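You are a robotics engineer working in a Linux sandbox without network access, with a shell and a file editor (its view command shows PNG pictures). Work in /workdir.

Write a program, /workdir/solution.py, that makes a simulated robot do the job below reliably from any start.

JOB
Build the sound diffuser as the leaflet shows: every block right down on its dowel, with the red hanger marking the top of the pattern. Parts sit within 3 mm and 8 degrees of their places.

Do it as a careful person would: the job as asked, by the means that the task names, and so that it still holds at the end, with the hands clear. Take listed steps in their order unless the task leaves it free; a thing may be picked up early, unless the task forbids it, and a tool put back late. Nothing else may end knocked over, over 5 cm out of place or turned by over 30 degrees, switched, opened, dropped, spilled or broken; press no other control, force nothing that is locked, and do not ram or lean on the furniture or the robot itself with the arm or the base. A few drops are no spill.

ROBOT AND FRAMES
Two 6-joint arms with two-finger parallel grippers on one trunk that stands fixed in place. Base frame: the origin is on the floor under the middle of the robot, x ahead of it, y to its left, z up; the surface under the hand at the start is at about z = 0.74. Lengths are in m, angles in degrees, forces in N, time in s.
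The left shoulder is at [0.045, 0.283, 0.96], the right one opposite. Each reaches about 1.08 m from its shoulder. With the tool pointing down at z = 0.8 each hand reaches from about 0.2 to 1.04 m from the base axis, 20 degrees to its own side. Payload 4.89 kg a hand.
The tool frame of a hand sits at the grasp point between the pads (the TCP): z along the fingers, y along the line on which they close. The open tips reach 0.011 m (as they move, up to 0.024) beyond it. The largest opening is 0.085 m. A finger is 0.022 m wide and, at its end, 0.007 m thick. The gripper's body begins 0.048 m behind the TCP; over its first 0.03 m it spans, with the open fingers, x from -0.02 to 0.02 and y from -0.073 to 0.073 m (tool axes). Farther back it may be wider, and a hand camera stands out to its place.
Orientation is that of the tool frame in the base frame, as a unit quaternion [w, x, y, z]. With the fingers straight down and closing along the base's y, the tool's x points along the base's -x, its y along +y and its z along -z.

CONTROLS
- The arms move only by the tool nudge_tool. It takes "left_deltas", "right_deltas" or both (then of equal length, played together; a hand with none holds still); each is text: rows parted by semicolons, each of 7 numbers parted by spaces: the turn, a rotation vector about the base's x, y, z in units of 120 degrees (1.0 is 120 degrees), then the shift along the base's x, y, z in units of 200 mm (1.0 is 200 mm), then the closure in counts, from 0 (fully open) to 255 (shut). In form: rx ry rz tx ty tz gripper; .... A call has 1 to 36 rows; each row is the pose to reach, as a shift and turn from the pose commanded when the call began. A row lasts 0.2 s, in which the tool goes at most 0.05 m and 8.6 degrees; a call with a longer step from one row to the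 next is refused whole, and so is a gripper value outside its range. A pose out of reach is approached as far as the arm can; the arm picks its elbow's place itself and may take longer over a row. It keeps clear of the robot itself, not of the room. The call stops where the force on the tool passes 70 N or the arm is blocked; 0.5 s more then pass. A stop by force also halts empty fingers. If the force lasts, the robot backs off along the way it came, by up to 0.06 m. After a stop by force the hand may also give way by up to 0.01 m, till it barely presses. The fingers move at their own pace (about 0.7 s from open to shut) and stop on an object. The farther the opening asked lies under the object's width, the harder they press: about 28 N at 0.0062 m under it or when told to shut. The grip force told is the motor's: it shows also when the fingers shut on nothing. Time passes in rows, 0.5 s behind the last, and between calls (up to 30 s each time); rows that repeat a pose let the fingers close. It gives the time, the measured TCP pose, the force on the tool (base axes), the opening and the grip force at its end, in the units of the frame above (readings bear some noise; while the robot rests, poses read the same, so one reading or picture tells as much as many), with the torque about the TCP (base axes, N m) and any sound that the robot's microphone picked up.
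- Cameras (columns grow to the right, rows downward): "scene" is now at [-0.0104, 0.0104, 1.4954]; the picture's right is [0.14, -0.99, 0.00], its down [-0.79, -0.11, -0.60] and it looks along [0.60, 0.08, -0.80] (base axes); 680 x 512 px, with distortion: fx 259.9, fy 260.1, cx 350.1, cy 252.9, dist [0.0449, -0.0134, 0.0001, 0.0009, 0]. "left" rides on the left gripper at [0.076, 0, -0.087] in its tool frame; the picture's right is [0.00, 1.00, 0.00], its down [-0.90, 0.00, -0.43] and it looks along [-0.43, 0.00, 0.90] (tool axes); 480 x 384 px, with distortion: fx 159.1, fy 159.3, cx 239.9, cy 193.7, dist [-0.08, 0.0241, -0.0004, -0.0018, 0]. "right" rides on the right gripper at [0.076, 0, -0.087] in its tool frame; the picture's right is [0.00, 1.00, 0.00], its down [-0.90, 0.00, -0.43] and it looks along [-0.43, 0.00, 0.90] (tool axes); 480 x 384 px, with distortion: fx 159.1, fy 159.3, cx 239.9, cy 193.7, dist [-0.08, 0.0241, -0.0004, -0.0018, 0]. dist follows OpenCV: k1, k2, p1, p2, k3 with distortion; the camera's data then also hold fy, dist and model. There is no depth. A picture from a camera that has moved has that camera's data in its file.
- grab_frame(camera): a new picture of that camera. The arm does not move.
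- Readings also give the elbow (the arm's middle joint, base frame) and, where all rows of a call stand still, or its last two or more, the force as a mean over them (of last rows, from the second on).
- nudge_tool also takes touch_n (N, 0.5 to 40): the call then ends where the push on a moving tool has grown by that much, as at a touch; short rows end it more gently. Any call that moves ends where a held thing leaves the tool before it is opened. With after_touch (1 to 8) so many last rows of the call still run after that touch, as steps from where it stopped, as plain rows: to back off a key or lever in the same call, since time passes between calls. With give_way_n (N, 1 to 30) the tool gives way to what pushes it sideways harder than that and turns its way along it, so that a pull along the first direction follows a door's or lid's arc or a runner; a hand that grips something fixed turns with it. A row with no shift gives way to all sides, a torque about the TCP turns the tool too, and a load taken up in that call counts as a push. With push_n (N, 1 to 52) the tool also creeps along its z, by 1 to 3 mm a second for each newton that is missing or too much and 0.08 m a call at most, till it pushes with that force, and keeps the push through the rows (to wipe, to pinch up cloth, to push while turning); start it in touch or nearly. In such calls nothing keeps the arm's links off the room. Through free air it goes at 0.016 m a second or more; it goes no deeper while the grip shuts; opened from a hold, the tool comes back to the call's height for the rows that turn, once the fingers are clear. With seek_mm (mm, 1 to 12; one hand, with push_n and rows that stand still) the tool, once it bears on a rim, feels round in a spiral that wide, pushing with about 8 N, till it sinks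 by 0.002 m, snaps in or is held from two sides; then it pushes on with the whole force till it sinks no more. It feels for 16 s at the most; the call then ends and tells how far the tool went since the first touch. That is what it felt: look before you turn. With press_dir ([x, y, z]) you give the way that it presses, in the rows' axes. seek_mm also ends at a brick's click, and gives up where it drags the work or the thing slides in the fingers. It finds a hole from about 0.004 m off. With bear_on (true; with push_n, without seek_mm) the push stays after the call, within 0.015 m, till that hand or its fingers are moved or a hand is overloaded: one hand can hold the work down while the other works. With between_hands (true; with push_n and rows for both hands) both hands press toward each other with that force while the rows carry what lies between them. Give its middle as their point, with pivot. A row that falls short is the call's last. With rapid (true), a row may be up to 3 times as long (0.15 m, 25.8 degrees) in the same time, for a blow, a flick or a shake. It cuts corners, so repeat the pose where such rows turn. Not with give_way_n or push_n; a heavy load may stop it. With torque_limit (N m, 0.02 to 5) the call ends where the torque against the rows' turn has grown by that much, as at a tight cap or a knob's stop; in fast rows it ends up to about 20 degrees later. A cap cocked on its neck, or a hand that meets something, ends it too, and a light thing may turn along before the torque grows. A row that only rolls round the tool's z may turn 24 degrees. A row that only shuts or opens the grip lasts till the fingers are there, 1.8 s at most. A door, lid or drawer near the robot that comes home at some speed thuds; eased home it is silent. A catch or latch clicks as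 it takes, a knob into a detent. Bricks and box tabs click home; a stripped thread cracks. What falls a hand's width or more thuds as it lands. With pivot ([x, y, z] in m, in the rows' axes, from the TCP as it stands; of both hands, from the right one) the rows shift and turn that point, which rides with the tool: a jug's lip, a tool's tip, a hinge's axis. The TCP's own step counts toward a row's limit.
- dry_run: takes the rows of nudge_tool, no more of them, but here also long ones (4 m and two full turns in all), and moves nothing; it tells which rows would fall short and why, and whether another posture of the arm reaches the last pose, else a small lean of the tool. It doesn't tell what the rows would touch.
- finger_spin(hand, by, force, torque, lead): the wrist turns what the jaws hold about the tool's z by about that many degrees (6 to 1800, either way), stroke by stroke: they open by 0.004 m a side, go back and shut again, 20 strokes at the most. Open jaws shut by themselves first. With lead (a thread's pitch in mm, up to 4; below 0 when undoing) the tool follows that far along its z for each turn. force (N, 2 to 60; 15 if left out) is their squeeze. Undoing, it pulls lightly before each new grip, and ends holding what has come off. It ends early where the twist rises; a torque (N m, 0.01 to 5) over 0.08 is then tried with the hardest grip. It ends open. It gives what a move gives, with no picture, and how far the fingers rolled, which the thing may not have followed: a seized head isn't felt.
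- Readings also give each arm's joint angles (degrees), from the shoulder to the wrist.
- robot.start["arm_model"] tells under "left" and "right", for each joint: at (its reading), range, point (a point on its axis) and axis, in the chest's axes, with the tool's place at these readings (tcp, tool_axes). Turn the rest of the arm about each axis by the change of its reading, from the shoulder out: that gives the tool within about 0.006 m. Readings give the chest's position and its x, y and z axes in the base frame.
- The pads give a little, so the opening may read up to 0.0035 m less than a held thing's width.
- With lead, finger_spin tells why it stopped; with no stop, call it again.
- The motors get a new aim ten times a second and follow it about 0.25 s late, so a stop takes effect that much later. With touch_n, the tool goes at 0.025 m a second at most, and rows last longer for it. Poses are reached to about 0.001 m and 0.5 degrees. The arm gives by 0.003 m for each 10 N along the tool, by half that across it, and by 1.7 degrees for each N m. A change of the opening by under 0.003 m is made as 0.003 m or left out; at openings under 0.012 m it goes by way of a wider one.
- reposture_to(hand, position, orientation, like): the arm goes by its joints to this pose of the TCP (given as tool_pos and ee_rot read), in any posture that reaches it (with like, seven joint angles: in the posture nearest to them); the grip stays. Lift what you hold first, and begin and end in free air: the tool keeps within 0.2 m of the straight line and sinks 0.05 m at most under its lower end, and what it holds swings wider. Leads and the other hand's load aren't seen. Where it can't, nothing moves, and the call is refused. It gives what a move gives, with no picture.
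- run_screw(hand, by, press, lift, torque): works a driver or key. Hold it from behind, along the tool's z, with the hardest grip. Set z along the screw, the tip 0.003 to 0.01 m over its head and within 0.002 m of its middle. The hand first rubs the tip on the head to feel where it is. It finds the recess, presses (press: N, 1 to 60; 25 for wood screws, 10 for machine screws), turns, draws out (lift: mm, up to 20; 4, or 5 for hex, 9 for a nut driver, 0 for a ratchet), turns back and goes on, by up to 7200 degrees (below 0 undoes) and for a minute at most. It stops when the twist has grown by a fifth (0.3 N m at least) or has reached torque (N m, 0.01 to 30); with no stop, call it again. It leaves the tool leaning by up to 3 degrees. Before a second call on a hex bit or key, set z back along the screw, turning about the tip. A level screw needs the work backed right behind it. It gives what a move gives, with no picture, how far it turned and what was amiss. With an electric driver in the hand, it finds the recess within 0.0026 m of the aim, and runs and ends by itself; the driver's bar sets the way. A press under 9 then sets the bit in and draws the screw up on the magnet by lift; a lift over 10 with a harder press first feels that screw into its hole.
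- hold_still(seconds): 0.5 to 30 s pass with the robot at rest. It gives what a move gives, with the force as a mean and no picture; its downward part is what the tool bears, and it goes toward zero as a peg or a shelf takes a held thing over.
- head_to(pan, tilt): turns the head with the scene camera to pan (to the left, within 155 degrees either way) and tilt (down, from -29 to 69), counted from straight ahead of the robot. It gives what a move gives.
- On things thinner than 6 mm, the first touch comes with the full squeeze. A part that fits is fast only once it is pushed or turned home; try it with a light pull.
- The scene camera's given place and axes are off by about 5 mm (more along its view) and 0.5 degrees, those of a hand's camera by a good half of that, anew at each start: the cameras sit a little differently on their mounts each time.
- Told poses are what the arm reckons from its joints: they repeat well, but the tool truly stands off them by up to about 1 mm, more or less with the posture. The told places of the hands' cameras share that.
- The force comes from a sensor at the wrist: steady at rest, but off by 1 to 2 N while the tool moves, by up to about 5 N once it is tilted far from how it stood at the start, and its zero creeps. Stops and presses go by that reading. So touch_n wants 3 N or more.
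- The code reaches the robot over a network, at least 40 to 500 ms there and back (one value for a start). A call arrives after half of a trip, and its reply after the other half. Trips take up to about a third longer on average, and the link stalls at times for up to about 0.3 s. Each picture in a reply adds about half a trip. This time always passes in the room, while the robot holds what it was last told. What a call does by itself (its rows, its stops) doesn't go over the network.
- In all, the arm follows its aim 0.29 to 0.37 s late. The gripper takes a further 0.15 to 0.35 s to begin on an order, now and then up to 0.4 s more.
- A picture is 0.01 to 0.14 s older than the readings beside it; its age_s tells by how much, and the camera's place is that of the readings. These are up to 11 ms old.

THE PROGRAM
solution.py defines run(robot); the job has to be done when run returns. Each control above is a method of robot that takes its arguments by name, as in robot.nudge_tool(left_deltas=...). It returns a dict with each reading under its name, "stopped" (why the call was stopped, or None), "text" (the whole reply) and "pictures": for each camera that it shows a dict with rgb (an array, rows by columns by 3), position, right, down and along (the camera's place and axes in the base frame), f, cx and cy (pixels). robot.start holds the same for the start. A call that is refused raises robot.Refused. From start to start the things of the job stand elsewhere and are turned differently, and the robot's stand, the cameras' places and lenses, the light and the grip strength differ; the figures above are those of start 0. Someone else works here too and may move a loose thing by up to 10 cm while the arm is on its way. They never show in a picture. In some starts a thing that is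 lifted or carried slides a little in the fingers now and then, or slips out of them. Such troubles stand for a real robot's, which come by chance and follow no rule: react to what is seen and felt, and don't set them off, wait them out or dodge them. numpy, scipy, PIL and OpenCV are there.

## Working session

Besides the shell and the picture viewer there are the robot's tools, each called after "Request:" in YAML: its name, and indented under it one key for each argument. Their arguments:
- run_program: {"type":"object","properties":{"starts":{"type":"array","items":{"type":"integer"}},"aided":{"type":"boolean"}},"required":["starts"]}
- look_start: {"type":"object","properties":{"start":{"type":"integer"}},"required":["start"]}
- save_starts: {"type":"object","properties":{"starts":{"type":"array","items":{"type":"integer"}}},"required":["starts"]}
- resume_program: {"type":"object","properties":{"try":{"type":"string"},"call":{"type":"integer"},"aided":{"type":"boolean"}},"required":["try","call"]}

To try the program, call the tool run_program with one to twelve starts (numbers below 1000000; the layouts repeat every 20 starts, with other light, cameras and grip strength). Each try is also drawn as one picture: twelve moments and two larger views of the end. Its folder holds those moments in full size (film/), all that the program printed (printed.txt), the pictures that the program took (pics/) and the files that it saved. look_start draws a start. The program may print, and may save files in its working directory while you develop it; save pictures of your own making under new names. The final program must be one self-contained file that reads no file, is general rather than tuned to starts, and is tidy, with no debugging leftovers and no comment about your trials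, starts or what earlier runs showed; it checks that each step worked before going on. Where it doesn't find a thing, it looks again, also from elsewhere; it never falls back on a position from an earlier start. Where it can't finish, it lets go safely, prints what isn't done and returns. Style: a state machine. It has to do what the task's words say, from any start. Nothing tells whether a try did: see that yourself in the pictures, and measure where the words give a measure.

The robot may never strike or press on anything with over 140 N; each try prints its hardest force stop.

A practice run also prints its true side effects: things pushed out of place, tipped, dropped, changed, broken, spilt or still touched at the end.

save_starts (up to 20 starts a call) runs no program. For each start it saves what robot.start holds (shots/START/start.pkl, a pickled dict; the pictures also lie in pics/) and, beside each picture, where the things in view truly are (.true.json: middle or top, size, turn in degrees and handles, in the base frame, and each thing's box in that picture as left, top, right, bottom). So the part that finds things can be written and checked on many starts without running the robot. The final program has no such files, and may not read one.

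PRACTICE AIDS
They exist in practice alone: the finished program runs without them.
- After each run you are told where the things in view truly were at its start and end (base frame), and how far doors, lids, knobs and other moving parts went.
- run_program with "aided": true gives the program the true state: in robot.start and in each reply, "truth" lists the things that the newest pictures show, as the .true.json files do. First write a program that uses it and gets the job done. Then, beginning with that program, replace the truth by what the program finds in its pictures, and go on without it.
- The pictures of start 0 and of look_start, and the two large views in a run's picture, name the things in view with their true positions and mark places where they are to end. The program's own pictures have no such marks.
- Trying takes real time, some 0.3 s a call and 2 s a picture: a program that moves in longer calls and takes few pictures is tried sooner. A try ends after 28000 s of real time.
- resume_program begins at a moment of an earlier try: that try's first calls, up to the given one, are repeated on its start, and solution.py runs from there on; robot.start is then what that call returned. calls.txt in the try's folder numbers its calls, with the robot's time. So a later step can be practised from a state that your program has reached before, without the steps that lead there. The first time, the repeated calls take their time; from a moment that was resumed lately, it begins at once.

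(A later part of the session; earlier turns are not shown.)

```bash
cd /workdir/dev; cat parts/1_geometry* parts/2_vision*
```

```text
"""Builds the sound diffuser with the right arm, as a state machine.

The robot finds the table, the leaflet and the board, reads the plan from the leaflet and sets the
blocks on their dowels colour by colour, in the leaflet's order. Things are modelled as boxes, whose
poses are fitted to the pictures; every move is checked against these boxes before it is made.
Lengths are in metres, angles in radians, and poses are 4 x 4 matrices in the base frame.
"""
import itertools
from collections import Counter, namedtuple
from copy import copy
from enum import Enum, auto
from functools import lru_cache

import cv2
import numpy as np
from scipy import ndimage
from scipy.optimize import linear_sum_assignment
from scipy.spatial.transform import Rotation

# ---------------------------------------------------------------------------------------- the kit

TABLE_Z = 0.74
BLOCK_SIDE = 0.039
BLOCK_HEIGHT = {"white": 0.025, "orange": 0.050, "blue": 0.075, "brown": 0.100}  # in building order
HOLE_RADIUS = 0.0045
GRID = 4
PITCH = 0.040
BOARD_SIDE = 0.185
RIM_WIDTH = 0.012
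FLOOR_Z, RIM_Z, DOWEL_Z = 0.020, 0.027, 0.033  # over the board's underside
DOWEL_WIDTH = 0.008
HANGER_MIDDLE, HANGER_SIZE = (0.0, 0.1065, 0.019), (0.040, 0.028, 0.003)
SHEET_SIZE = (0.420, 0.297)
SHEET_LEAN = np.radians(60)
PLAN_MIDDLE, PLAN_PITCH = (0.125, 0.057), 0.020  # on the sheet, from the middle of its lower edge
PLAN_INKS = {"white": (135, 130, 115), "orange": (123, 75, 39), "blue": (49, 67, 88), "brown": (52, 39, 36)}
PANEL_DEPTH, PANEL_Z = 0.06, 1.16  # a framed panel hangs on the wall behind the leaflet
BEVEL = 0.00025  # edges are eased, so they show this far inside the faces

# --------------------------------------------------------------------------------------- geometry

DEG = np.pi / 180
X_AXIS, Y_AXIS, UP = np.eye(3)
Box = namedtuple("Box", "pose half rounding", defaults=[0.0])


def turn(vector):
    return cv2.Rodrigues(np.asarray(vector, float))[0]


def turn_vector(rotation):
    return Rotation.from_matrix(rotation).as_rotvec()


def pose_of(point=(0, 0, 0), rotation=np.eye(3)):
    pose = np.eye(4)
    pose[:3, :3], pose[:3, 3] = rotation, point
    return pose


def invert(pose):
    return pose_of(-pose[:3, 3] @ pose[:3, :3], pose[:3, :3].T)


def apply(pose, points):
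    return np.asarray(points) @ pose[:3, :3].T + pose[:3, 3]


def shifted(pose, shift):
    return pose_of(pose[:3, 3] + shift, pose[:3, :3])


def at_height(pose, z):
    return shifted(pose, (z - pose[2, 3]) * UP)


def levelled(pose):
    """The nearest pose that lies flat on the table."""
    return pose_of((*pose[:2, 3], TABLE_Z), turn(heading(pose[:3, 0]) * UP))


def spun(pose, turned):
    """The pose after a turn about its own z."""
    return pose @ pose_of(rotation=turn(turned * UP))


def quarter_turns(pose):
    return [spun(pose, quarter * 90 * DEG) for quarter in range(4)]


def stepped(pose, step):
    """The pose after a shift and a turn, both along its own axes."""
    return pose @ pose_of(step[:3], turn(step[3:]))


def step_between(start, end):
    change = invert(start) @ end
    return np.r_[change[:3, 3], turn_vector(change[:3, :3])]


def distance(a, b):
    return np.linalg.norm(a[:3, 3] - b[:3, 3])


def angle(a, b):
    return np.arccos(np.clip((np.sum(a[:3, :3] * b[:3, :3]) - 1) / 2, -1, 1))


def unit(vectors):
    return vectors / np.maximum(np.linalg.norm(vectors, axis=-1, keepdims=True), 1e-12)


def wrapped(turned):
    return (turned + np.pi) % (2 * np.pi) - np.pi


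def heading(vector):
    return np.arctan2(vector[1], vector[0])


def lattice(*ticks):
    return np.stack(np.meshgrid(*ticks, indexing="ij"), -1).reshape(-1, len(ticks))


def box_between(low, high, rounding=0.0):
    low, high = np.asarray(low, float), np.asarray(high, float)
    return Box(pose_of((low + high) / 2), np.abs(high - low) / 2, rounding)


def moved(pose, boxes):
    return [Box(pose @ box.pose, box.half, box.rounding) for box in boxes]


def grown(boxes, margin):
    return [Box(box.pose, box.half + margin) for box in boxes]


def boxes_of(things, without=None):
    return [box for thing in things if thing is not without for box in thing.boxes()]


def clearance(movers, boxes):
    """The least distance, up to 5 cm, between a mover and a box; below zero where they meet."""
    poses_a, halves_a, rounding = map(np.array, zip(*movers))
    poses_b, halves_b, _ = map(np.array, zip(*boxes))
    apart = poses_a[:, None, :3, 3] - poses_b[:, :3, 3]
    beyond = np.maximum(np.abs(np.einsum("abi,bij->abj", apart, poses_b[:, :3, :3])) - halves_b, 0)
    a, b = np.nonzero(np.linalg.norm(beyond, axis=-1) < np.linalg.norm(halves_a, axis=1)[:, None] + 0.05)
    if not len(a):
        return 0.05
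    axes_a, axes_b = poses_a[a, :3, :3].swapaxes(1, 2), poses_b[b, :3, :3].swapaxes(1, 2)
    crossed = np.cross(axes_a[:, :, None], axes_b[:, None]).reshape(-1, 9, 3) + 1e-7 * UP
    axes = np.concatenate([axes_a, axes_b, unit(crossed)], axis=1)
    cores = halves_a - rounding[:, None]
    spans = np.concatenate([axes_a * cores[a, :, None], axes_b * halves_b[b, :, None]], axis=1)
    gaps = np.abs(axes @ apart[a, b, :, None])[..., 0] - np.abs(axes @ spans.swapaxes(1, 2)).sum(-1)
    return min((gaps.max(1) - rounding[a]).min(), 0.05)


def box_distance(box, points):
    """How far each point is from the box; below zero inside it."""
    beyond = np.abs((points - box.pose[:3, 3]) @ box.pose[:3, :3]) - box.half
    return np.linalg.norm(np.maximum(beyond, 0), axis=-1) + np.minimum(beyond.max(-1), 0)


def first_hit(eye, rays, boxes):
    """How many times its length each ray runs before it meets a box."""
    nearest = np.full(len(rays), np.inf)
    for box in boxes:
        origin = ((eye - box.pose[:3, 3]) @ box.pose[:3, :3])[:, None]
        way = box.pose[:3, :3].T @ rays.T + 1e-12
        first, second = (-box.half[:, None] - origin) / way, (box.half[:, None] - origin) / way
        enter, leave = np.minimum(first, second).max(0), np.maximum(first, second).min(0)
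        nearest = np.where((enter < leave) & (leave > 0), np.minimum(nearest, enter), nearest)
    return nearest


def hidden(eye, points, boxes):
    """Which of the points lie behind one of the boxes."""
    return first_hit(eye, points - eye, boxes) < 0.995


# ------------------------------------------------------------------------------ models of things

# A point on an edge, the edge's direction, and the two vectors that span its faces from there.
Edges = namedtuple("Edges", "point along span_a span_b")


def edge_points(lines, spacing):
    """Edges from lines, each given as its middle, half of its run and the spans of its faces."""
    rows = []
    for middle, half_run, span_a, span_b in lines:
        count = max(4, int(2 * np.linalg.norm(half_run) / spacing))
        for share in np.linspace(-1, 1, count + 2)[1:-1]:
            rows.append([middle + share * half_run, unit(half_run), span_a, span_b])
    return Edges(*np.array(rows).transpose(1, 0, 2))


@lru_cache(maxsize=None)
def block_shape(colour):
    """A block's half sizes, edges, points on its faces with their normals, and points within it."""
    half = np.array([BLOCK_SIDE, BLOCK_SIDE, BLOCK_HEIGHT[colour]]) / 2
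    lines, skin, normals = [], [], []
    for k in range(3):
        run, a, b = np.roll(np.diag(half - BEVEL), k, axis=0)
        lines += [(i * a + j * b, run, -2 * i * a, -2 * j * b) for i in (-1, 1) for j in (-1, 1)]
        for sign, (i, j) in itertools.product((-1, 1), lattice(*[np.linspace(-0.7, 0.7, 4)] * 2)):
            skin.append(sign * run + i * a + j * b)
            normals.append(sign * unit(run))
    body = lattice(*[np.linspace(-0.85, 0.85, 4)] * 2, np.linspace(-0.9, 0.9, 5)) * half
    return half, edge_points(lines, 0.004), np.array(skin), np.array(normals), body


class Block:
    """Its frame is at its middle, with z pointing away from the face that has the hole."""

    def __init__(self, colour, pose):
        self.colour, self.pose = colour, pose
        self.half, self.edges, self.skin, self.normals, self.body = block_shape(colour)

    def boxes(self):
        return [Box(self.pose, self.half)]

    def height(self):
        """Its extent along the vertical, as it is turned now."""
        return 2 * np.abs(self.pose[2, :3]) @ self.half

    def turn_over(self):
        """Takes the hole to be at the other end."""
        self.pose = self.pose @ pose_of(rotation=turn(np.pi * X_AXIS))

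    def is_flat(self):
        """Whether it stands or lies flat on the table."""
        level = np.abs(self.pose[2, :3]).max() > np.cos(2 * DEG)
        return level and abs(self.pose[2, 3] - self.height() / 2 - TABLE_Z) < 0.003

    def is_upright(self):
        return self.pose[2, 2] > np.cos(20 * DEG)


class Board:
    """Its frame is under its middle, with y toward the hanger. Cells are (row, column) of the plan."""

    colour = "wood"

    def __init__(self, pose, filled=()):
        self.pose, self.filled = pose, dict(filled)
        lines = []
        for side in quarter_turns(np.eye(4)):
            out, run = side[:3, :2].T
            for half, inward, depth in ((BOARD_SIDE / 2 - BEVEL, -1, RIM_Z),
                                        (BOARD_SIDE / 2 - RIM_WIDTH + BEVEL, 1, RIM_Z - FLOOR_Z)):
                lines.append((half * out + RIM_Z * UP, half * run, inward * RIM_WIDTH * out, -depth * UP))
        self.edges = edge_points(lines, 0.005)
        self.skin = self.edges.point + self.edges.span_a / 2
        self.normals = np.tile(UP, (len(self.skin), 1))

    @staticmethod
    def cells():
        return list(itertools.product(range(GRID), repeat=2))

    @staticmethod
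    def spot(cell):
        return np.array([cell[1] - (GRID - 1) / 2, (GRID - 1) / 2 - cell[0], 0]) * PITCH

    def seat(self, cell, colour):
        """The pose of a block that is right down on this cell's dowel."""
        return self.pose @ pose_of(self.spot(cell) + (FLOOR_Z + BLOCK_HEIGHT[colour] / 2) * UP)

    def misfit(self, cell, block):
        """How far the block is from its seat on this cell: the distance and the angle."""
        seat = self.seat(cell, block.colour)
        return distance(block.pose, seat), min(angle(block.pose, pose) for pose in quarter_turns(seat))

    def blocks(self):
        return [Block(colour, self.seat(cell, colour)) for cell, colour in self.filled.items()]

    def without(self, cell):
        """The board as it would be with this cell empty."""
        board = copy(self)
        board.filled = {other: colour for other, colour in self.filled.items() if other != cell}
        return board

    def boxes(self):
        outer, inner = BOARD_SIDE / 2, BOARD_SIDE / 2 - RIM_WIDTH
        boxes = [box_between((-outer, -outer, 0), (outer, outer, FLOOR_Z)),
                 Box(pose_of(HANGER_MIDDLE), np.array(HANGER_SIZE) / 2)]
        for side in quarter_turns(np.eye(4)):
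            boxes += moved(side, [box_between((inner, -outer, 0), (outer, outer, RIM_Z))])
        return moved(self.pose, boxes) + boxes_of(self.blocks())

    def dowels(self):
        half = np.array([DOWEL_WIDTH, DOWEL_WIDTH, DOWEL_Z]) / 2
        return moved(self.pose, [Box(pose_of(self.spot(cell) + half[2] * UP), half)
                                 for cell in self.cells() if cell not in self.filled])


class Leaflet:
    """Its frame is at the middle of its lower edge, with y up the sheet and z out of the print."""

    colour = "white"

    def __init__(self, pose):
        self.pose = pose
        across, up, back = SHEET_SIZE[0] * X_AXIS, SHEET_SIZE[1] * Y_AXIS, -0.1 * UP
        self.edges = edge_points([(0 * up, across / 2, up, back), (up, across / 2, -up, back),
                                  ((up + across) / 2, up / 2, -across, back),
                                  ((up - across) / 2, up / 2, across, back)], 0.008)
        self.skin = self.edges.point + 0.012 * unit(self.edges.span_a)
        self.normals = np.tile(UP, (len(self.skin), 1))

    def boxes(self):
        width, height = SHEET_SIZE
        return moved(self.pose, [box_between((-width / 2, 0, -0.25), (width / 2, height, 0))])


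class Table:
    """Its frame is at the middle of its top."""

    def __init__(self, pose, half):
        self.pose, self.half = pose, np.asarray(half)

    def slab(self, low, high, border=0.02):
        """The space over the top and a border around it, between two heights."""
        return moved(self.pose, [box_between((*(-self.half - border), low), (*(self.half + border), high))])

    def boxes(self):
        return self.slab(-0.1, 0)

    def spots(self, step, border, heights):
        """A grid of points over the top that keeps this border."""
        ticks = [np.arange(border - half, half - border, step) for half in self.half]
        return apply(self.pose, lattice(*ticks, heights))

    def inset(self, points):
        """How far inside the top's outline the points are."""
        return (self.half - np.abs(apply(invert(self.pose), points)[..., :2])).min(-1)


class Walls:
    """They are taken to rise from those edges of the table that face away from the robot."""

    colour = "green"

    def __init__(self, table):
        self.pose = table.pose
        corner, robot = np.r_[table.half, 0], invert(table.pose)[:3, 3]
        far = [out for out in (X_AXIS, -X_AXIS, Y_AXIS, -Y_AXIS) if out @ robot < -0.5 * abs(out @ corner)]
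        self.edges = edge_points([(out * corner, np.cross(UP, out) * corner, -out * corner, -0.02 * UP)
                                  for out in far], 0.01)
        self.slabs = [Box(pose_of(out * (corner + 0.25)), 2 - 1.75 * np.abs(out)) for out in far]

    def boxes(self):
        return moved(self.pose, self.slabs)

    def panel(self, leaflet):
        """The space that the panel over the leaflet takes up."""
        wall = min(self.boxes(), key=lambda box: box_distance(box, leaflet.pose[:3, 3]))
        return Box(at_height(wall.pose, PANEL_Z + wall.half[2]), wall.half + (PANEL_DEPTH, PANEL_DEPTH, 0))


# ---------------------------------------------------------------------------------------- pictures

# Each material in light and in shade, as RGB in percent of the grey mat's colour.
SWATCHES = {
    "mat": [(115, 115, 115), (103, 103, 103), (92, 92, 92), (78, 78, 77), (62, 61, 60), (48, 47, 46)],
    "green": [(88, 100, 92), (78, 89, 82), (70, 80, 74), (60, 68, 63), (47, 54, 49)],
    "wood": [(165, 140, 112), (147, 123, 97), (137, 111, 84), (120, 99, 79), (109, 86, 63), (86, 66, 45)],
    "red": [(127, 62, 60), (133, 52, 48), (95, 36, 33)],
    "white": [(182, 171, 167), (150, 148, 148), (148, 139, 133), (127, 118, 111), (109, 101, 95),
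              (82, 75, 68), (60, 55, 48)],
    "orange": [(146, 102, 68), (147, 96, 56), (153, 95, 48), (120, 74, 37), (92, 54, 24), (69, 42, 21),
               (56, 35, 20)],
    "blue": [(92, 108, 131), (76, 93, 119), (63, 83, 112), (48, 64, 86), (37, 50, 67), (32, 41, 53),
             (26, 32, 39)],
    "brown": [(88, 73, 71), (70, 55, 52), (63, 45, 39), (48, 34, 29), (39, 25, 19), (33, 24, 19),
< truncated lines 377-378 >
...0, 10, 10)],
}
LABEL = {name: index for index, name in enumerate(SWATCHES)}
BLOCK_LABELS = [LABEL[colour] for colour in BLOCK_HEIGHT]


def tint(rgb):
    """Two hue axes and one of brightness, scaled by how much they vary on one material."""
    red, green, blue = np.moveaxis(np.log(np.asarray(rgb, np.float32) + 4), -1, 0)
    return np.stack([(red - green) / 0.04, (green - blue) / 0.06, green / 0.2], -1)


class View:
    """A picture with its camera, the boxes that block its sight and, once labelled, its materials."""

    def __init__(self, picture, mount=np.eye(4)):
        self.rgb = picture["rgb"].astype(np.float32)
        self.size = np.array(self.rgb.shape[1::-1])
        self.focal = np.array([picture["f"], picture.get("fy", picture["f"])])
        self.centre = np.array([picture["cx"], picture["cy"]]) - 0.5
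        self.distortion = np.array(picture.get("dist", np.zeros(5)), float)
        axes = np.column_stack([picture["right"], picture["down"], picture["along"]])
        self.told = pose_of(picture["position"], Rotation.from_matrix(axes).as_matrix())
        self.pose = self.told @ mount
        self.blockers = []
        self.labels = self.grey = None

    @property
    def eye(self):
        return self.pose[:3, 3]

    def moved_by(self, motion):
        """The view that this camera would have after a motion, with its old picture."""
        view = copy(self)
        view.pose, view.blockers = motion @ self.pose, moved(motion, self.blockers)
        return view

    def project(self, points):
        """Pixels of the points; those that the lens can't show land far outside the picture."""
        local = (points - self.eye) @ self.pose[:3, :3]
        depth = np.maximum(local[..., 2], 1e-3)
        x, y = local[..., 0] / depth, local[..., 1] / depth
        k1, k2, p1, p2, k3 = self.distortion
        r = np.minimum(x * x + y * y, 5.0)
        gain = 1 + r * (k1 + r * (k2 + r * k3))
        bent = np.stack([x * gain + 2 * p1 * x * y + p2 * (r + 2 * x * x),
                         y * gain + 2 * p2 * x * y + p1 * (r + 2 * y * y)], -1)
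        return np.where(local[..., 2:] > 0.01, bent * self.focal + self.centre, -1e4)

    def shows(self, pixels, border=3):
        return ((pixels > border) & (pixels < self.size - 1 - border)).all(-1)

    def sees(self, points, boxes=()):
        return self.shows(self.project(points)) & ~hidden(self.eye, points, [*self.blockers, *boxes])

    def colours(self, pixels):
        flat = np.clip(pixels, -10, 1000).astype(np.float32).reshape(len(pixels), -1, 2)
        found = cv2.remap(self.rgb, flat[..., 0], flat[..., 1], cv2.INTER_CUBIC,
                          borderMode=cv2.BORDER_REPLICATE)
        return found.reshape(*pixels.shape[:-1], 3)

    def sample(self, image, pixels):
        x, y = np.moveaxis(np.clip(np.rint(pixels), 0, self.size - 1).astype(int), -1, 0)
        return image[y, x]

    def labels_at(self, pixels):
        return np.where(self.shows(pixels, 0), self.sample(self.labels, pixels), LABEL["unseen"])

    def labels_of(self, points, ranges):
        """The materials on the rays to the points; unseen for points beyond their rays' ranges."""
        pixels = self.project(points)
        within = np.linalg.norm(points - self.eye, axis=-1) < self.sample(ranges, pixels)
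        return np.where(within, self.labels_at(pixels), LABEL["unseen"])

    def rays(self, pixels):
        lens = np.array([[self.focal[0], 0, self.centre[0]], [0, self.focal[1], self.centre[1]], [0, 0, 1]])
        flat = cv2.undistortPointsIter(pixels.astype(float).reshape(-1, 1, 2), lens, self.distortion,
                                       None, None, (cv2.TERM_CRITERIA_COUNT, 20, 0)).reshape(-1, 2)
        return unit(np.c_[flat, np.ones(len(flat))] @ self.pose[:3, :3].T)

    def ranges(self, boxes, step=4):
        """A picture of how far each pixel's ray runs before it meets one of the boxes."""
        columns, rows = (np.arange(0, n, step) + (step - 1) / 2 for n in self.size)
        coarse = first_hit(self.eye, self.rays(lattice(rows, columns)[:, ::-1]), boxes)
        return cv2.resize(coarse.reshape(len(rows), len(columns)), tuple(map(int, self.size)),
                          interpolation=cv2.INTER_NEAREST)

    def label(self, grey):
        """Names each pixel's material, given the colour that the mat has in this picture."""
        self.grey = grey
        names = [name for name, shades in SWATCHES.items() for _ in shades]
        swatches = tint(np.minimum(np.vstack(list(SWATCHES.values())) * grey / 100, 255))
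        pixels = tint(cv2.GaussianBlur(self.rgb, (0, 0), 0.8))
        nearest = ((swatches ** 2).sum(1) - 2 * pixels @ swatches.T).argmin(-1)
        self.labels = np.array([LABEL[name] for name in names], np.uint8)[nearest]
        if self.blockers:
            self.labels[np.isfinite(self.ranges(self.blockers))] = LABEL["unseen"]

    def mat_colour(self, points, boxes=()):
        """The colour of the well lit mat, from points that lie on it; None if too few are seen."""
        points = points[self.sees(points, boxes)]
        if len(points) < 60:
            return None
        colours = np.maximum(self.colours(self.project(points)), 1)
        hues = tint(colours)[:, :2]
        company = (np.linalg.norm(hues[:, None] - hues[None, ::4], axis=-1) < 0.8).sum(1)
        colours = colours[np.linalg.norm(hues - hues[company.argmax()], axis=1) < 1.2]
        colour = np.median(colours, 0)
        return colour * np.percentile(colours[:, 1], 65) / colour[1]


# ------------------------------------------------------------------------ fitting poses to edges

PROFILE_STEP = 0.25  # pixels
EDGE_CONTRAST = 7.0  # grey levels per pixel

# Edge points of a thing in one view: where they are on it, where they project, their normals in the
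# picture, and the strength of the picture's edges at the offsets along these normals.
Scan = namedtuple("Scan", "view point pixel normal offsets strength")


def scan_edges(thing, view, boxes, reach):
    """Scans across those edges of a thing that the view should show, each by `reach` pixels."""
    point = apply(thing.pose, thing.edges.point)
    along, span_a, span_b = (vectors @ thing.pose[:3, :3].T for vectors in thing.edges[1:])
    pixel = view.project(point)
    tangent = unit(view.project(point + 0.001 * along) - pixel)
    normal = tangent[:, ::-1] * (1, -1)
    usable, faced = view.shows(pixel), np.zeros(len(point), bool)
    for span, other in ((span_a, span_b), (span_b, span_a)):
        facing = ((view.eye - point) * other).sum(1) < 0
        width = ((view.project(point + 0.1 * span) - pixel) * normal).sum(1) * 10
        inside = view.labels_at(pixel + 2 * normal * np.sign(width)[:, None])
        stranger = np.isin(inside, BLOCK_LABELS) & (inside != LABEL[thing.colour])
        usable &= ~facing | (np.abs(width) > 2.5)
        faced |= facing & ~(stranger & (thing.colour != "wood"))
    keep = np.flatnonzero(usable & faced)
    keep = keep[~hidden(view.eye, point[keep], [*view.blockers, *boxes])]
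    if len(keep) < 4:
        return None
    offsets = np.arange(-reach - 0.75, reach + 0.76, PROFILE_STEP)
    pixels = (pixel[keep, None, None] + offsets[:, None, None] * normal[keep, None, None]
              + np.array([-1.2, 0, 1.2])[:, None] * tangent[keep, None, None])
    profile = view.colours(pixels).mean(2)
    slope = profile[:, 4:] - profile[:, :-4]
    shade = slope.mean(-1, keepdims=True)
    strength = np.sqrt(shade[..., 0] ** 2 + 2 * ((slope - shade) ** 2).sum(-1))
    strength *= np.sqrt(120 / (profile.mean((1, 2))[:, None].clip(0) + 15))
    return Scan(view, thing.edges.point[keep], pixel[keep], normal[keep], offsets[2:-2], strength)


def ridges(scan):
    middle = scan.strength[:, 1:-1]
    peak = (middle > scan.strength[:, :-2]) & (middle >= scan.strength[:, 2:]) & (middle > EDGE_CONTRAST)
    return np.pad(peak, ((0, 0), (1, 1)))


def nearest_edges(scan):
    """The offset of the best edge in each scan line, and whether there is one."""
    merit = ridges(scan) * scan.strength / (1 + (scan.offsets / 1.5) ** 2)
    lines, best = np.arange(len(merit)), merit.argmax(1).clip(1, len(scan.offsets) - 2)
    before, at, after = (scan.strength[lines, best + k] for k in (-1, 0, 1))
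    fine = 0.5 * (before - after) / np.minimum(before - 2 * at + after, -1e-6)
    return scan.offsets[best] + PROFILE_STEP * fine.clip(-1, 1), merit.max(1) > 0


def pixel_rates(scan, pose, frame):
    """How fast the points cross their scan lines as they take a step along the axes of `frame`."""
    point = apply(pose, scan.point)
    pixel = scan.view.project(point)
    rate = np.column_stack([((scan.view.project(point + 1e-4 * axis) - pixel) * scan.normal).sum(1) / 1e-4
                            for axis in frame[:3, :3].T])
    return np.c_[rate, np.cross(apply(invert(frame), point), rate)]


def edge_weights(errors, found):
    return found / (0.25 ** 2 + errors ** 2)


def snap_to_edges(thing, views, boxes, spread, random):
    """Moves the thing, within about `spread`, to where most of its edges meet edges in the pictures."""
    scans = [scan for scan in (scan_edges(thing, view, boxes, 9) for view in views) if scan]
    if not scans:
        return
    rates = np.vstack([pixel_rates(scan, thing.pose, thing.pose) for scan in scans]).astype(np.float32)
    merit = np.vstack([ridges(scan) * scan.strength / (scan.strength + 12) for scan in scans])
    merit = ndimage.gaussian_filter1d(merit, 0.7 / PROFILE_STEP, axis=1, mode="constant") * 7
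    lines, best = np.arange(len(merit)), np.zeros(6)
    for share, count in ((1.0, 1500), (0.35, 500), (0.12, 300)):
        steps = best + np.r_[np.zeros((1, 6)), random.normal(size=(count, 6)) * spread * share]
        index = (steps.astype(np.float32) @ rates.T - scans[0].offsets[0]) / PROFILE_STEP + 0.5
        score = merit[lines, index.astype(int).clip(0, merit.shape[1] - 1)].mean(1)
        best = steps[(score - 0.004 * ((steps / spread) ** 2).sum(1)).argmax()]
    thing.pose = stepped(thing.pose, best)


def fit_pose(thing, views, boxes, spread, search=True):
    """Fits the thing's pose, which is known to about `spread` along and about its own axes.

    Returns the share of its edge points in sight that lie on an edge, and how many are in sight.
    """
    spread, expected = np.asarray(spread, float), thing.pose
    if search:
        snap_to_edges(thing, views, boxes, spread, np.random.default_rng(0))
    for last in (False, False, False, True):
        scans = [scan for scan in (scan_edges(thing, view, boxes, 2) for view in views) if scan]
        if not scans:
            thing.pose = expected
            return 0.0, 0
        errors, found = map(np.concatenate, zip(*map(nearest_edges, scans)))
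        if last:
            return np.mean(found & (np.abs(errors) < 0.8)), len(errors)
        rates = np.vstack([pixel_rates(scan, thing.pose, thing.pose) for scan in scans])
        step, drift = np.zeros(6), step_between(expected, thing.pose)
        for _ in range(4):
            weighted = rates.T * edge_weights(errors - rates @ step, found) / 6
            step = np.linalg.solve(weighted @ rates + np.diag(spread ** -2),
                                   weighted @ errors - drift / spread ** 2)
        thing.pose = stepped(thing.pose, step)


def resting_spread(thing, shift, yaw, lift=0.0003):
    """The spread of a thing that rests flat: it may only be shifted sideways and turned about z."""
    vertical = np.abs(thing.pose[2, :3]) > 0.7
    return np.r_[np.where(vertical, lift, shift), np.where(vertical, yaw, 0.05 * DEG)]


def colour_match(thing, views, boxes):
    """The share of the thing's surface in sight that has its colour, and how many points are in sight."""
    points, normals = apply(thing.pose, thing.skin), thing.normals @ thing.pose[:3, :3].T
    right = total = count = 0
    for view in views:
        facing = (unit(view.eye - points) * normals).sum(1)
        labels = view.labels_at(view.project(points))
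        seen = (facing > 0.2) & (labels != LABEL["unseen"]) & view.sees(points, boxes)
        right += facing[seen & (labels == LABEL[thing.colour])].sum()
        total += facing[seen].sum()
        count += seen.sum()
    return right / max(total, 1e-9), count


def shows_hole(block, view, boxes):
    """Whether the view shows a hole in the end that is taken for the block's top."""
    circle = np.array([turn(k * 45 * DEG * UP)[0] for k in range(8)])
    middles = block.half[2] * UP + lattice(*[(-0.002, 0, 0.002)] * 2, [0])
    rings = np.multiply.outer([0.4 * HOLE_RADIUS, 0.011], circle)
    points = apply(block.pose, middles[:, None, None] + rings)
    sight = view.eye - points.mean((0, 1, 2))
    facing = block.pose[:3, 2] @ unit(sight)
    if facing < max(0.4, 2.2 * np.linalg.norm(sight)) or not view.sees(points.reshape(-1, 3), boxes).all():
        return False
    inside, around = view.colours(view.project(points)).sum(-1).swapaxes(0, 1)
    return (inside.mean(1) < 0.85 * np.percentile(around, 25, axis=1)).any()


def fit_mount(board, views, mount):
    """Fits how the hand camera truly sits, and the board's pose, to views from several sides.

    Returns the correction to the camera's told pose and the share of edge points that agree.
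    """
    spread = np.r_[resting_spread(board, 0.02, 3 * DEG, 1e-5), 0.003, 0.003, 0.006, [0.4 * DEG] * 3]
    expected = board.pose = levelled(board.pose)
    for first in (True, False, False):
        marks = []
        for view in views:
            seen = Board(board.pose)
            if first:
                fit_pose(seen, [view], [], resting_spread(board, 0.003, DEG, 0.002))
            scan = scan_edges(seen, view, [], 2)
            if scan:
                offset, found = nearest_edges(scan)
                marks.append((scan, scan.pixel + offset[:, None] * scan.normal, found))
        if not marks:
            return mount, 0.0
        found = np.concatenate([found for _, _, found in marks])
        for softness in (8, 4, 2, 1, 1):
            errors = np.concatenate([((pixel - scan.view.project(apply(board.pose, scan.point)))
                                      * scan.normal).sum(1) for scan, pixel, _ in marks])
            rates = np.vstack([np.c_[pixel_rates(scan, board.pose, board.pose),
                                     -pixel_rates(scan, board.pose, scan.view.pose)] for scan, _, _ in marks])
            weighted = rates.T * edge_weights(errors / softness, found) / 6
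            drift = np.r_[step_between(expected, board.pose), step_between(np.eye(4), mount)]
            step = np.linalg.solve(weighted @ rates + np.diag(spread ** -2),
                                   weighted @ errors - drift / spread ** 2)
            board.pose, mount = stepped(board.pose, step[:6]), stepped(mount, step[6:])
            for view in views:
                view.pose = view.told @ mount
    return mount, np.mean(found & (np.abs(errors) < 0.8))
```

```bash
cd /workdir/dev; cat parts/3_finding*
```

```text
# ---------------------------------------------------------------------------------- finding things

MAP_CELL = 0.004
FAIR_MERIT, SURE_MERIT = 0.4, 0.6
SEAT_OFFSET, SEAT_TURN = 0.004, 5 * DEG
FINGER_PLAY = 0.0015  # how far off the middle the fingers may hold a block


def evidence_for(colour):
    """What each material in a pixel says about a thing of this colour being on its ray."""
    votes = np.full(len(LABEL), -1.0, np.float32)
    votes[BLOCK_LABELS] = -0.2
    votes[LABEL["unseen"]] = 0
    votes[LABEL[colour]] = 1
    return votes


def evidence(labels, votes):
    """The mean vote over the views (the first axis of `labels`) that see each point."""
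    witnesses = (labels != LABEL["unseen"]).sum(0)
    return votes[labels].sum(0) / np.maximum(witnesses, min(len(labels), 1.5))


class TableMap:
    """A grid over the table top, on which the views are laid at any height."""

    def __init__(self, table, views, boxes=()):
        self.table, self.views = table, views
        self.ranges = [view.ranges(boxes) for view in views]
        ticks = [np.arange(-half, half, MAP_CELL) for half in table.half]
        self.points = apply(table.pose, lattice(*ticks, [0])).reshape(len(ticks[0]), len(ticks[1]), 3)

    def labels(self, height):
        return np.array([view.labels_of(self.points + height * UP, ranges)
                         for view, ranges in zip(self.views, self.ranges)])

    def match(self, parts, yaws):
        """Slides a template over the table. Its parts are (map, weight, middle, size) of rectangles.

        Returns the best score at each grid point and the template's rotation for that score.
        """
        reach = max(np.linalg.norm(np.abs(middle) + np.divide(size, 2)) for _, _, middle, size in parts)
        ticks = np.arange(-int(reach / MAP_CELL) - 1, int(reach / MAP_CELL) + 2) * MAP_CELL
        scores = []
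        for yaw in yaws:
            local = lattice(ticks, ticks) @ turn(yaw * UP)[:2, :2]
            score = 0
            for layer, weight, middle, size in parts:
                cover = np.clip((np.divide(size, 2) - np.abs(local - middle)) / MAP_CELL + 0.5, 0, 1).prod(1)
                kernel = (weight * cover / cover.sum()).reshape(len(ticks), -1)
                score = score + cv2.filter2D(layer.astype(np.float32), -1, kernel,
                                             borderType=cv2.BORDER_CONSTANT)
            scores.append(score)
        return np.max(scores, 0), np.asarray(yaws)[np.argmax(scores, 0)]

    def peaks(self, scores, yaws, least, apart):
        """The poses on the table at the local bests of a match, best first."""
        peak = (scores == ndimage.maximum_filter(scores, int(apart / MAP_CELL))) & (scores > least)
        return [pose_of(self.points[i, j], self.table.pose[:3, :3] @ turn(yaws[i, j] * UP))
                for i, j in np.argwhere(peak)[np.argsort(-scores[peak])]]


def find_table(view):
    """The green table, and points on the grey mat that lies on it; None if the view doesn't show them."""
    ticks = np.arange(0.0, 1.4, 0.005), np.arange(-0.8, 0.8, 0.005)
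    points = lattice(*ticks, [TABLE_Z]).reshape(len(ticks[0]), len(ticks[1]), 3)
    pixels = view.project(points)
    shades = tint(cv2.GaussianBlur(np.maximum(view.colours(pixels), 0), (0, 0), 1.0))
    shades -= np.median(shades[view.shows(pixels)], 0)
    green = view.shows(pixels) & (shades[..., 0] < -3.8) & (shades[..., 1] > -1.2) & (shades[..., 2] > -5)
    patches, count = ndimage.label(ndimage.binary_opening(green, iterations=1))
    if not count:
        return None
    areas = np.bincount(patches.ravel())[1:]
    green = np.isin(patches, 1 + np.flatnonzero(areas > 0.08 * areas.max()))
    middle, size, yaw = cv2.minAreaRect(points[green][:, :2].astype(np.float32))
    if min(size) < 0.35 or max(size) > 1.2:
        return None
    table = Table(pose_of((*middle, TABLE_Z), turn(yaw * DEG * UP)), np.divide(size, 2))
    grey = view.mat_colour(points[(table.inset(points) > 0.03) & ~green & (shades[..., 0] < -1)][::5])
    if grey is None:
        return None
    view.label(grey)
    on_mat = (view.labels_at(pixels) == LABEL["mat"]) & (table.inset(points) > 0.03)
    return table, points[ndimage.binary_erosion(on_mat, iterations=2)][::3]


def find_board(table, views, former=None, boxes=()):
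    """The board, by its wooden rim, its red hanger and its blocks; None if the views don't show it."""
    grid, filled = TableMap(table, views, boxes), former.filled if former else {}
    wood = evidence(grid.labels(RIM_Z), evidence_for("wood"))
    around = np.isin(grid.labels(0), (LABEL["mat"], LABEL["green"])).mean(0)
    tops = {colour: evidence(grid.labels(FLOOR_Z + BLOCK_HEIGHT[colour]), evidence_for(colour))
            for colour in set(filled.values())}
    parts = [(tops[colour], 1 / GRID ** 2, Board.spot(cell)[:2], (BLOCK_SIDE, BLOCK_SIDE))
             for cell, colour in filled.items()]
    for axis, sign in itertools.product(np.eye(2), (-1, 1)):
        size = RIM_WIDTH * axis + BOARD_SIDE * (1 - axis)
        parts += [(wood, 0.25, sign * axis * (BOARD_SIDE - RIM_WIDTH) / 2, size),
                  (wood, -0.1, sign * axis * (BOARD_SIDE / 2 + RIM_WIDTH), size),
                  (around, 0.05, sign * axis * (BOARD_SIDE / 2 + 2 * RIM_WIDTH), size)]
    yaw = heading((invert(table.pose) @ former.pose)[:, 0]) if former else 0
    hanger = lattice(*[np.linspace(-0.4, 0.4, 5)] * 2, [0]) * HANGER_SIZE + HANGER_MIDDLE
    for pose in grid.peaks(*grid.match(parts, yaw + np.arange(-45, 45, 3) * DEG), 0.35, 0.1)[:3]:
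        sides = quarter_turns(pose)
        red = [np.mean([view.labels_at(view.project(apply(side, hanger))) == LABEL["red"] for view in views])
               for side in sides]
        if max(red) > 0.06 and sorted(red)[-2] < 0.3 * max(red):
            pose = sides[int(np.argmax(red))]
        elif len(filled) < GRID:
            continue
        board = Board(pose, filled)
        support, _ = fit_pose(board, views, [*boxes, *boxes_of(board.blocks())],
                              resting_spread(board, 0.003, 1.5 * DEG))
        if support > 0.6 or not former:
            return board
    return None


def refit_board(board, views, boxes):
    """The board as the views show it near its known pose; None if it isn't there.

    The two edges of its rim look alike, so the fit also starts from poses all around.
    """
    best, most = None, 0.0
    for shift in lattice(*[np.array([0, -1, 1, -2, 2]) * RIM_WIDTH / 2] * 2, [0]):
        trial = Board(levelled(board.pose) @ pose_of(shift), board.filled)
        support, count = fit_pose(trial, views, boxes + boxes_of(trial.blocks()),
                                  resting_spread(trial, 0.002, 0.7 * DEG, 0.0006))
        still = distance(trial.pose, board.pose) < 0.002
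        if not shift.any() and (count < 25 or still and support > 0.95):
            return board if count < 25 else trial
        merit = support + 0.02 * still - 0.01 * shift.any()
        if count >= 25 and support > (0.5 if still else 0.8) and merit > most:
            best, most = trial, merit
    return best


def find_leaflet(table, view):
    """The leaflet, by its white lower edge on the table; None if the view doesn't show it."""
    grid = TableMap(table, [view])
    labels = grid.labels(0)[0]
    paper, ground = labels == LABEL["white"], np.isin(labels, (LABEL["mat"], LABEL["green"]))
    layer, width = paper.astype(float) - ground, SHEET_SIZE[0]
    parts = [(layer, 0.5, (0, 0.012), (width, 0.016)), (layer, -0.3, (0, -0.012), (width, 0.016)),
             (layer, -0.1, (width / 2 + 0.02, 0.008), (0.03, 0.012)),
             (layer, -0.1, (-width / 2 - 0.02, 0.008), (0.03, 0.012))]
    away = heading(apply(invert(table.pose), table.pose[:3, 3] + X_AXIS)) - 90 * DEG
    best = None
    for pose in grid.peaks(*grid.match(parts, away + np.arange(-90, 90, 2) * DEG), 0.35, 0.1)[:2]:
        leaflet = Leaflet(pose @ pose_of(rotation=turn(SHEET_LEAN * X_AXIS)))
        support, _ = fit_pose(leaflet, [view], [], [0.008, 0.003, 0.004, DEG, 0.5 * DEG, 0.7 * DEG])
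        if support > 0.35 and (best is None or support > best[0]):
            best = support, leaflet


def plan_points(leaflet, shifts=np.zeros((1, 2))):
    """Dots on each tile of the leaflet's plan and, last, on its hanger; one set for each shift."""
    tiles = np.array([Board.spot(cell)[:2] for cell in Board.cells()]) / PITCH
    dots = np.vstack([tiles, [(0, GRID / 2 + 0.55)]])[:, None] + lattice(*[(-0.27, 0, 0.27)] * 2)
    flat = PLAN_MIDDLE + shifts[:, None, None] + dots * PLAN_PITCH
    return apply(leaflet.pose, np.pad(flat, ((0, 0),) * 3 + ((0, 1),)))


def read_plan(leaflet, view, boxes):
    """The colour of each cell in the leaflet's plan from above; None if it can't be read for sure."""
    points = plan_points(leaflet, lattice(*[np.arange(-0.02, 0.0201, 0.001)] * 2))
    shades = tint(np.maximum(view.colours(view.project(points)), 0))
    shades -= shades[:, :-1].mean((1, 2), keepdims=True)
    tiles, hanger = shades[:, :-1], shades[:, -1]
    inks = tint(list(PLAN_INKS.values()))
    misfit = np.linalg.norm(tiles[..., None, :] - (inks - inks.mean(0)), axis=-1).mean(2)
    redness = (hanger[..., 0] - 1.5 * hanger[..., 1]).mean(1)
    best = np.argmin(misfit.min(2).mean(1) - 0.05 * redness)
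    chosen = linear_sum_assignment(np.repeat(misfit[best], GRID, axis=1))[1] // GRID
    first, second = np.sort(misfit[best], axis=1)[:, :2].T
    if (redness[best] < 4 or (chosen != misfit[best].argmin(1)).any() or (first > 0.75 * second).any()
            or not view.sees(points[best].reshape(-1, 3), boxes).all()):
        return None
    return {cell: list(PLAN_INKS)[k] for cell, k in zip(Board.cells(), chosen)}


def overlap(block, boxes):
    """How deep the block's core reaches into the boxes."""
    core = apply(block.pose, block.body)
    return max([-box_distance(box, core).min() for box in boxes], default=-1.0)


def resting_guesses(table, views, colours, boxes):
    """Blocks that might stand or lie on the table, judged by the colours in the views."""
    grid = TableMap(table, views, boxes)
    heights = np.array([0.004, 0.012, 0.021, 0.034, 0.046, 0.070, 0.094])
    labels = [grid.labels(height) for height in heights]
    guesses = []
    for colour in colours:
        layers = np.array([evidence(layer, evidence_for(colour)) for layer in labels])
        length = BLOCK_HEIGHT[colour]
        for height, size, tipped in ((length, (BLOCK_SIDE, BLOCK_SIDE), 0),
                                     (BLOCK_SIDE, (length, BLOCK_SIDE), 90 * DEG)):
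            within = layers[heights < height]
            solid = (within.min(0) + within.mean(0)) / 2
            parts = [(solid, 1.5, (0, 0), size), (solid, -0.7, (0, 0), np.add(size, 0.016))]
            yaws = np.arange(0, 180 if tipped else 90, 7.5) * DEG
            for pose in grid.peaks(*grid.match(parts, yaws), 0.3, 0.03)[:2 * GRID]:
                guesses.append(Block(colour, pose @ pose_of(height / 2 * UP, turn(tipped * Y_AXIS))))
    return guesses


class Traces:
    """Where the views show a colour that none of the known things accounts for."""

    def __init__(self, colour, views, boxes, alike):
        """`boxes` are all the known things, `alike` those among them that may show this colour."""
        self.colour, self.views, self.boxes = colour, views, boxes
        self.ranges = [view.ranges(boxes, 2) for view in views]
        self.votes = []
        for view, ranges in zip(views, self.ranges):
            votes = evidence_for(colour)[view.labels]
            explained = view.ranges(grown(alike, 0.002), 2) <= ranges
            self.votes.append(cv2.GaussianBlur(np.where(explained, np.minimum(votes, 0), votes), (0, 0), 1))

    def votes_at(self, points):
        """For each view, its votes for the colour being at the points; none for points out of sight."""
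        for view, ranges, votes in zip(self.views, self.ranges, self.votes):
            pixels = view.project(points)
            reached = np.linalg.norm(points - view.eye, axis=-1) < view.sample(ranges, pixels) + 0.003
            yield view.sample(votes, pixels) * (reached & view.shows(pixels, 0))

    def spots(self, table, count):
        """The likeliest middles of unknown blocks, best first."""
        heights = np.arange(0.008, 0.2, 0.008)
        points = table.spots(0.008, 0, heights).reshape(len(np.arange(-table.half[0], table.half[0], 0.008)),
                                                        -1, len(heights), 3)
        votes = np.array(list(self.votes_at(points)))
        solid = ndimage.uniform_filter(votes.mean(0) + 0.5 * votes.min(0), 3) - heights
        peak = (solid == ndimage.maximum_filter(solid, 9)) & (solid > 0.15)
        return points[peak][np.argsort(-solid[peak])[:count]]

    def guesses(self, spot, random):
        """Blocks near the spot, turned in any way, whose outlines cover most of the traces."""
        half, _, _, _, body = block_shape(self.colour)
        faces = random.choice(3, 250, p=1 / half / np.sum(1 / half))
        normals = np.eye(3)[faces] * random.choice((-1, 1), (250, 1))
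        skin = half * np.where(normals, normals, random.uniform(-1, 1, (250, 3)))
        near = [box for box in self.boxes if box_distance(box, spot) < 0.08]

        def score(rotations, middles):
            points, facing = skin @ rotations.swapaxes(1, 2) + middles[:, None], normals @ rotations.swapaxes(1, 2)
            cover = sum((votes * np.maximum((unit(view.eye - points) * facing).sum(-1), 0)).mean(1)
                        for view, votes in zip(self.views, self.votes_at(points)))
            core = body[::3] @ rotations.swapaxes(1, 2) + middles[:, None]
            sunk = sum(np.maximum(-box_distance(box, core), 0).mean(1) for box in near)
            return cover / len(self.views) - 40 * sunk

        rotations = Rotation.from_quat(random.normal(size=(600, 4))).as_matrix()
        middles = spot + random.normal(0, 0.008, (600, 3))
        scores = score(rotations, middles)
        for count, share in zip(np.geomspace(60, 6, 14).astype(int), np.geomspace(1, 0.15, 14)):
            best = np.argsort(-scores)[:count]
            parents = np.repeat(best, 240 // count)
            turns = Rotation.from_rotvec(random.normal(0, 12 * DEG * share, (len(parents), 3))).as_matrix()
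            tried = turns @ rotations[parents], middles[parents] + random.normal(0, 0.006 * share, (len(parents), 3))
            tried_scores = score(*tried).reshape(count, -1)
            winners = tried_scores.argmax(1) + np.arange(count) * tried_scores.shape[1]
            better = tried_scores.max(1) > scores[best]
            rotations, middles, scores = rotations[best], middles[best], np.maximum(scores[best], tried_scores.max(1))
            rotations[better], middles[better] = tried[0][winners[better]], tried[1][winners[better]]
        blocks = [Block(self.colour, pose_of(middle, rotation)) for rotation, middle in zip(rotations, middles)]
        for block in blocks:
            if block.pose[2, 2] < 0:
                block.turn_over()
        return blocks


def block_merit(block, views, boxes, spread, search=True):
    """Fits a block to the views and tells, from 0 to 1, how well they bear it out."""
    support, count = fit_pose(block, views, boxes, spread, search)
    match, _ = colour_match(block, views, boxes)
    return support * match * min(1.0, count / 25)


def spread_of(block, shift, turned):
    """The spread of a block: one that rests flat on the table keeps its height and its posture."""
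    return resting_spread(block, shift, turned) if block.is_flat() else np.repeat([shift, turned], 3)


def between_pads(grip):
    """The nearest pose in the tool's frame at which a block lies flat between the pads."""
    across = grip[:3, np.abs(grip[1, :2]).argmax()]
    across = across * np.sign(across[1])
    change = unit(np.cross(across, Y_AXIS)) * np.arccos(min(across[1], 1.0))
    middle = np.clip(grip[:3, 3], (-1, -FINGER_PLAY, -1), (1, FINGER_PLAY, 1))
    return pose_of(middle, turn(change) @ grip[:3, :3])


def off_seat(board, cell, views, boxes):
    """The block of a filled cell if the views show it clearly raised or turned, else None."""
    colour, boxes = board.filled[cell], boxes + board.without(cell).boxes()
    seat, spread = board.seat(cell, colour), np.repeat([0.001, 0.7 * DEG], 3)
    seated = block_merit(Block(colour, seat), views, boxes, spread, search=False)
    if seated > SURE_MERIT:
        return None
    guesses = [Block(colour, shifted(spun(seat, yaw * DEG), lift * UP))
               for yaw, lift in itertools.product(range(0, 90, 15), (0, DOWEL_Z - FLOOR_Z))]
    merits = [block_merit(block, views, boxes, spread * [1, 1, 3, 1, 1, 6]) for block in guesses]
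    best = guesses[int(np.argmax(merits))]
    clear = max(merits) > max(SURE_MERIT, seated + 0.2)
    return best if clear and not is_seated(board, cell, best) else None


def is_seated(board, cell, block):
    offset, turned = board.misfit(cell, block)
    return offset < SEAT_OFFSET and turned < SEAT_TURN


def is_framed(block, views):
    """Whether the views show all of the block with room around it: one if it stands, else two."""
    corners = apply(block.pose, lattice(*[(-1, 1)] * 3) * (block.half + 0.008))
    return sum(view.sees(corners).all() for view in views) >= (1 if block.is_flat() and block.is_upright() else 2)


def confirm_blocks(guesses, views, wanted, boxes, least_merit):
    """Those guesses that the views bear out best, up to `wanted[colour]` of each colour."""
    def merit(block, shift, turned):
        handicap = 0 if block.is_flat() else 0.1
        return block_merit(block, views, boxes, spread_of(block, shift, turned)) - handicap

    merits = {block: merit(block, 0.003, 6 * DEG) for block in guesses if overlap(block, boxes) < 0.003}
    found = []
    while merits:
        best = max(merits, key=merits.get)
        if merits.pop(best) < least_merit:
            break
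        if sum(block.colour == best.colour for block in found) == wanted[best.colour]:
            continue
        if is_framed(best, views):
            found.append(best)
        boxes = boxes + best.boxes()
        for block in list(merits):
            if overlap(block, best.boxes()) > 0:
                del merits[block]
            elif any(hidden(view.eye, apply(block.pose, block.body), best.boxes()).any() for view in views):
                merits[block] = merit(block, 0.002, 4 * DEG)
    return found
```

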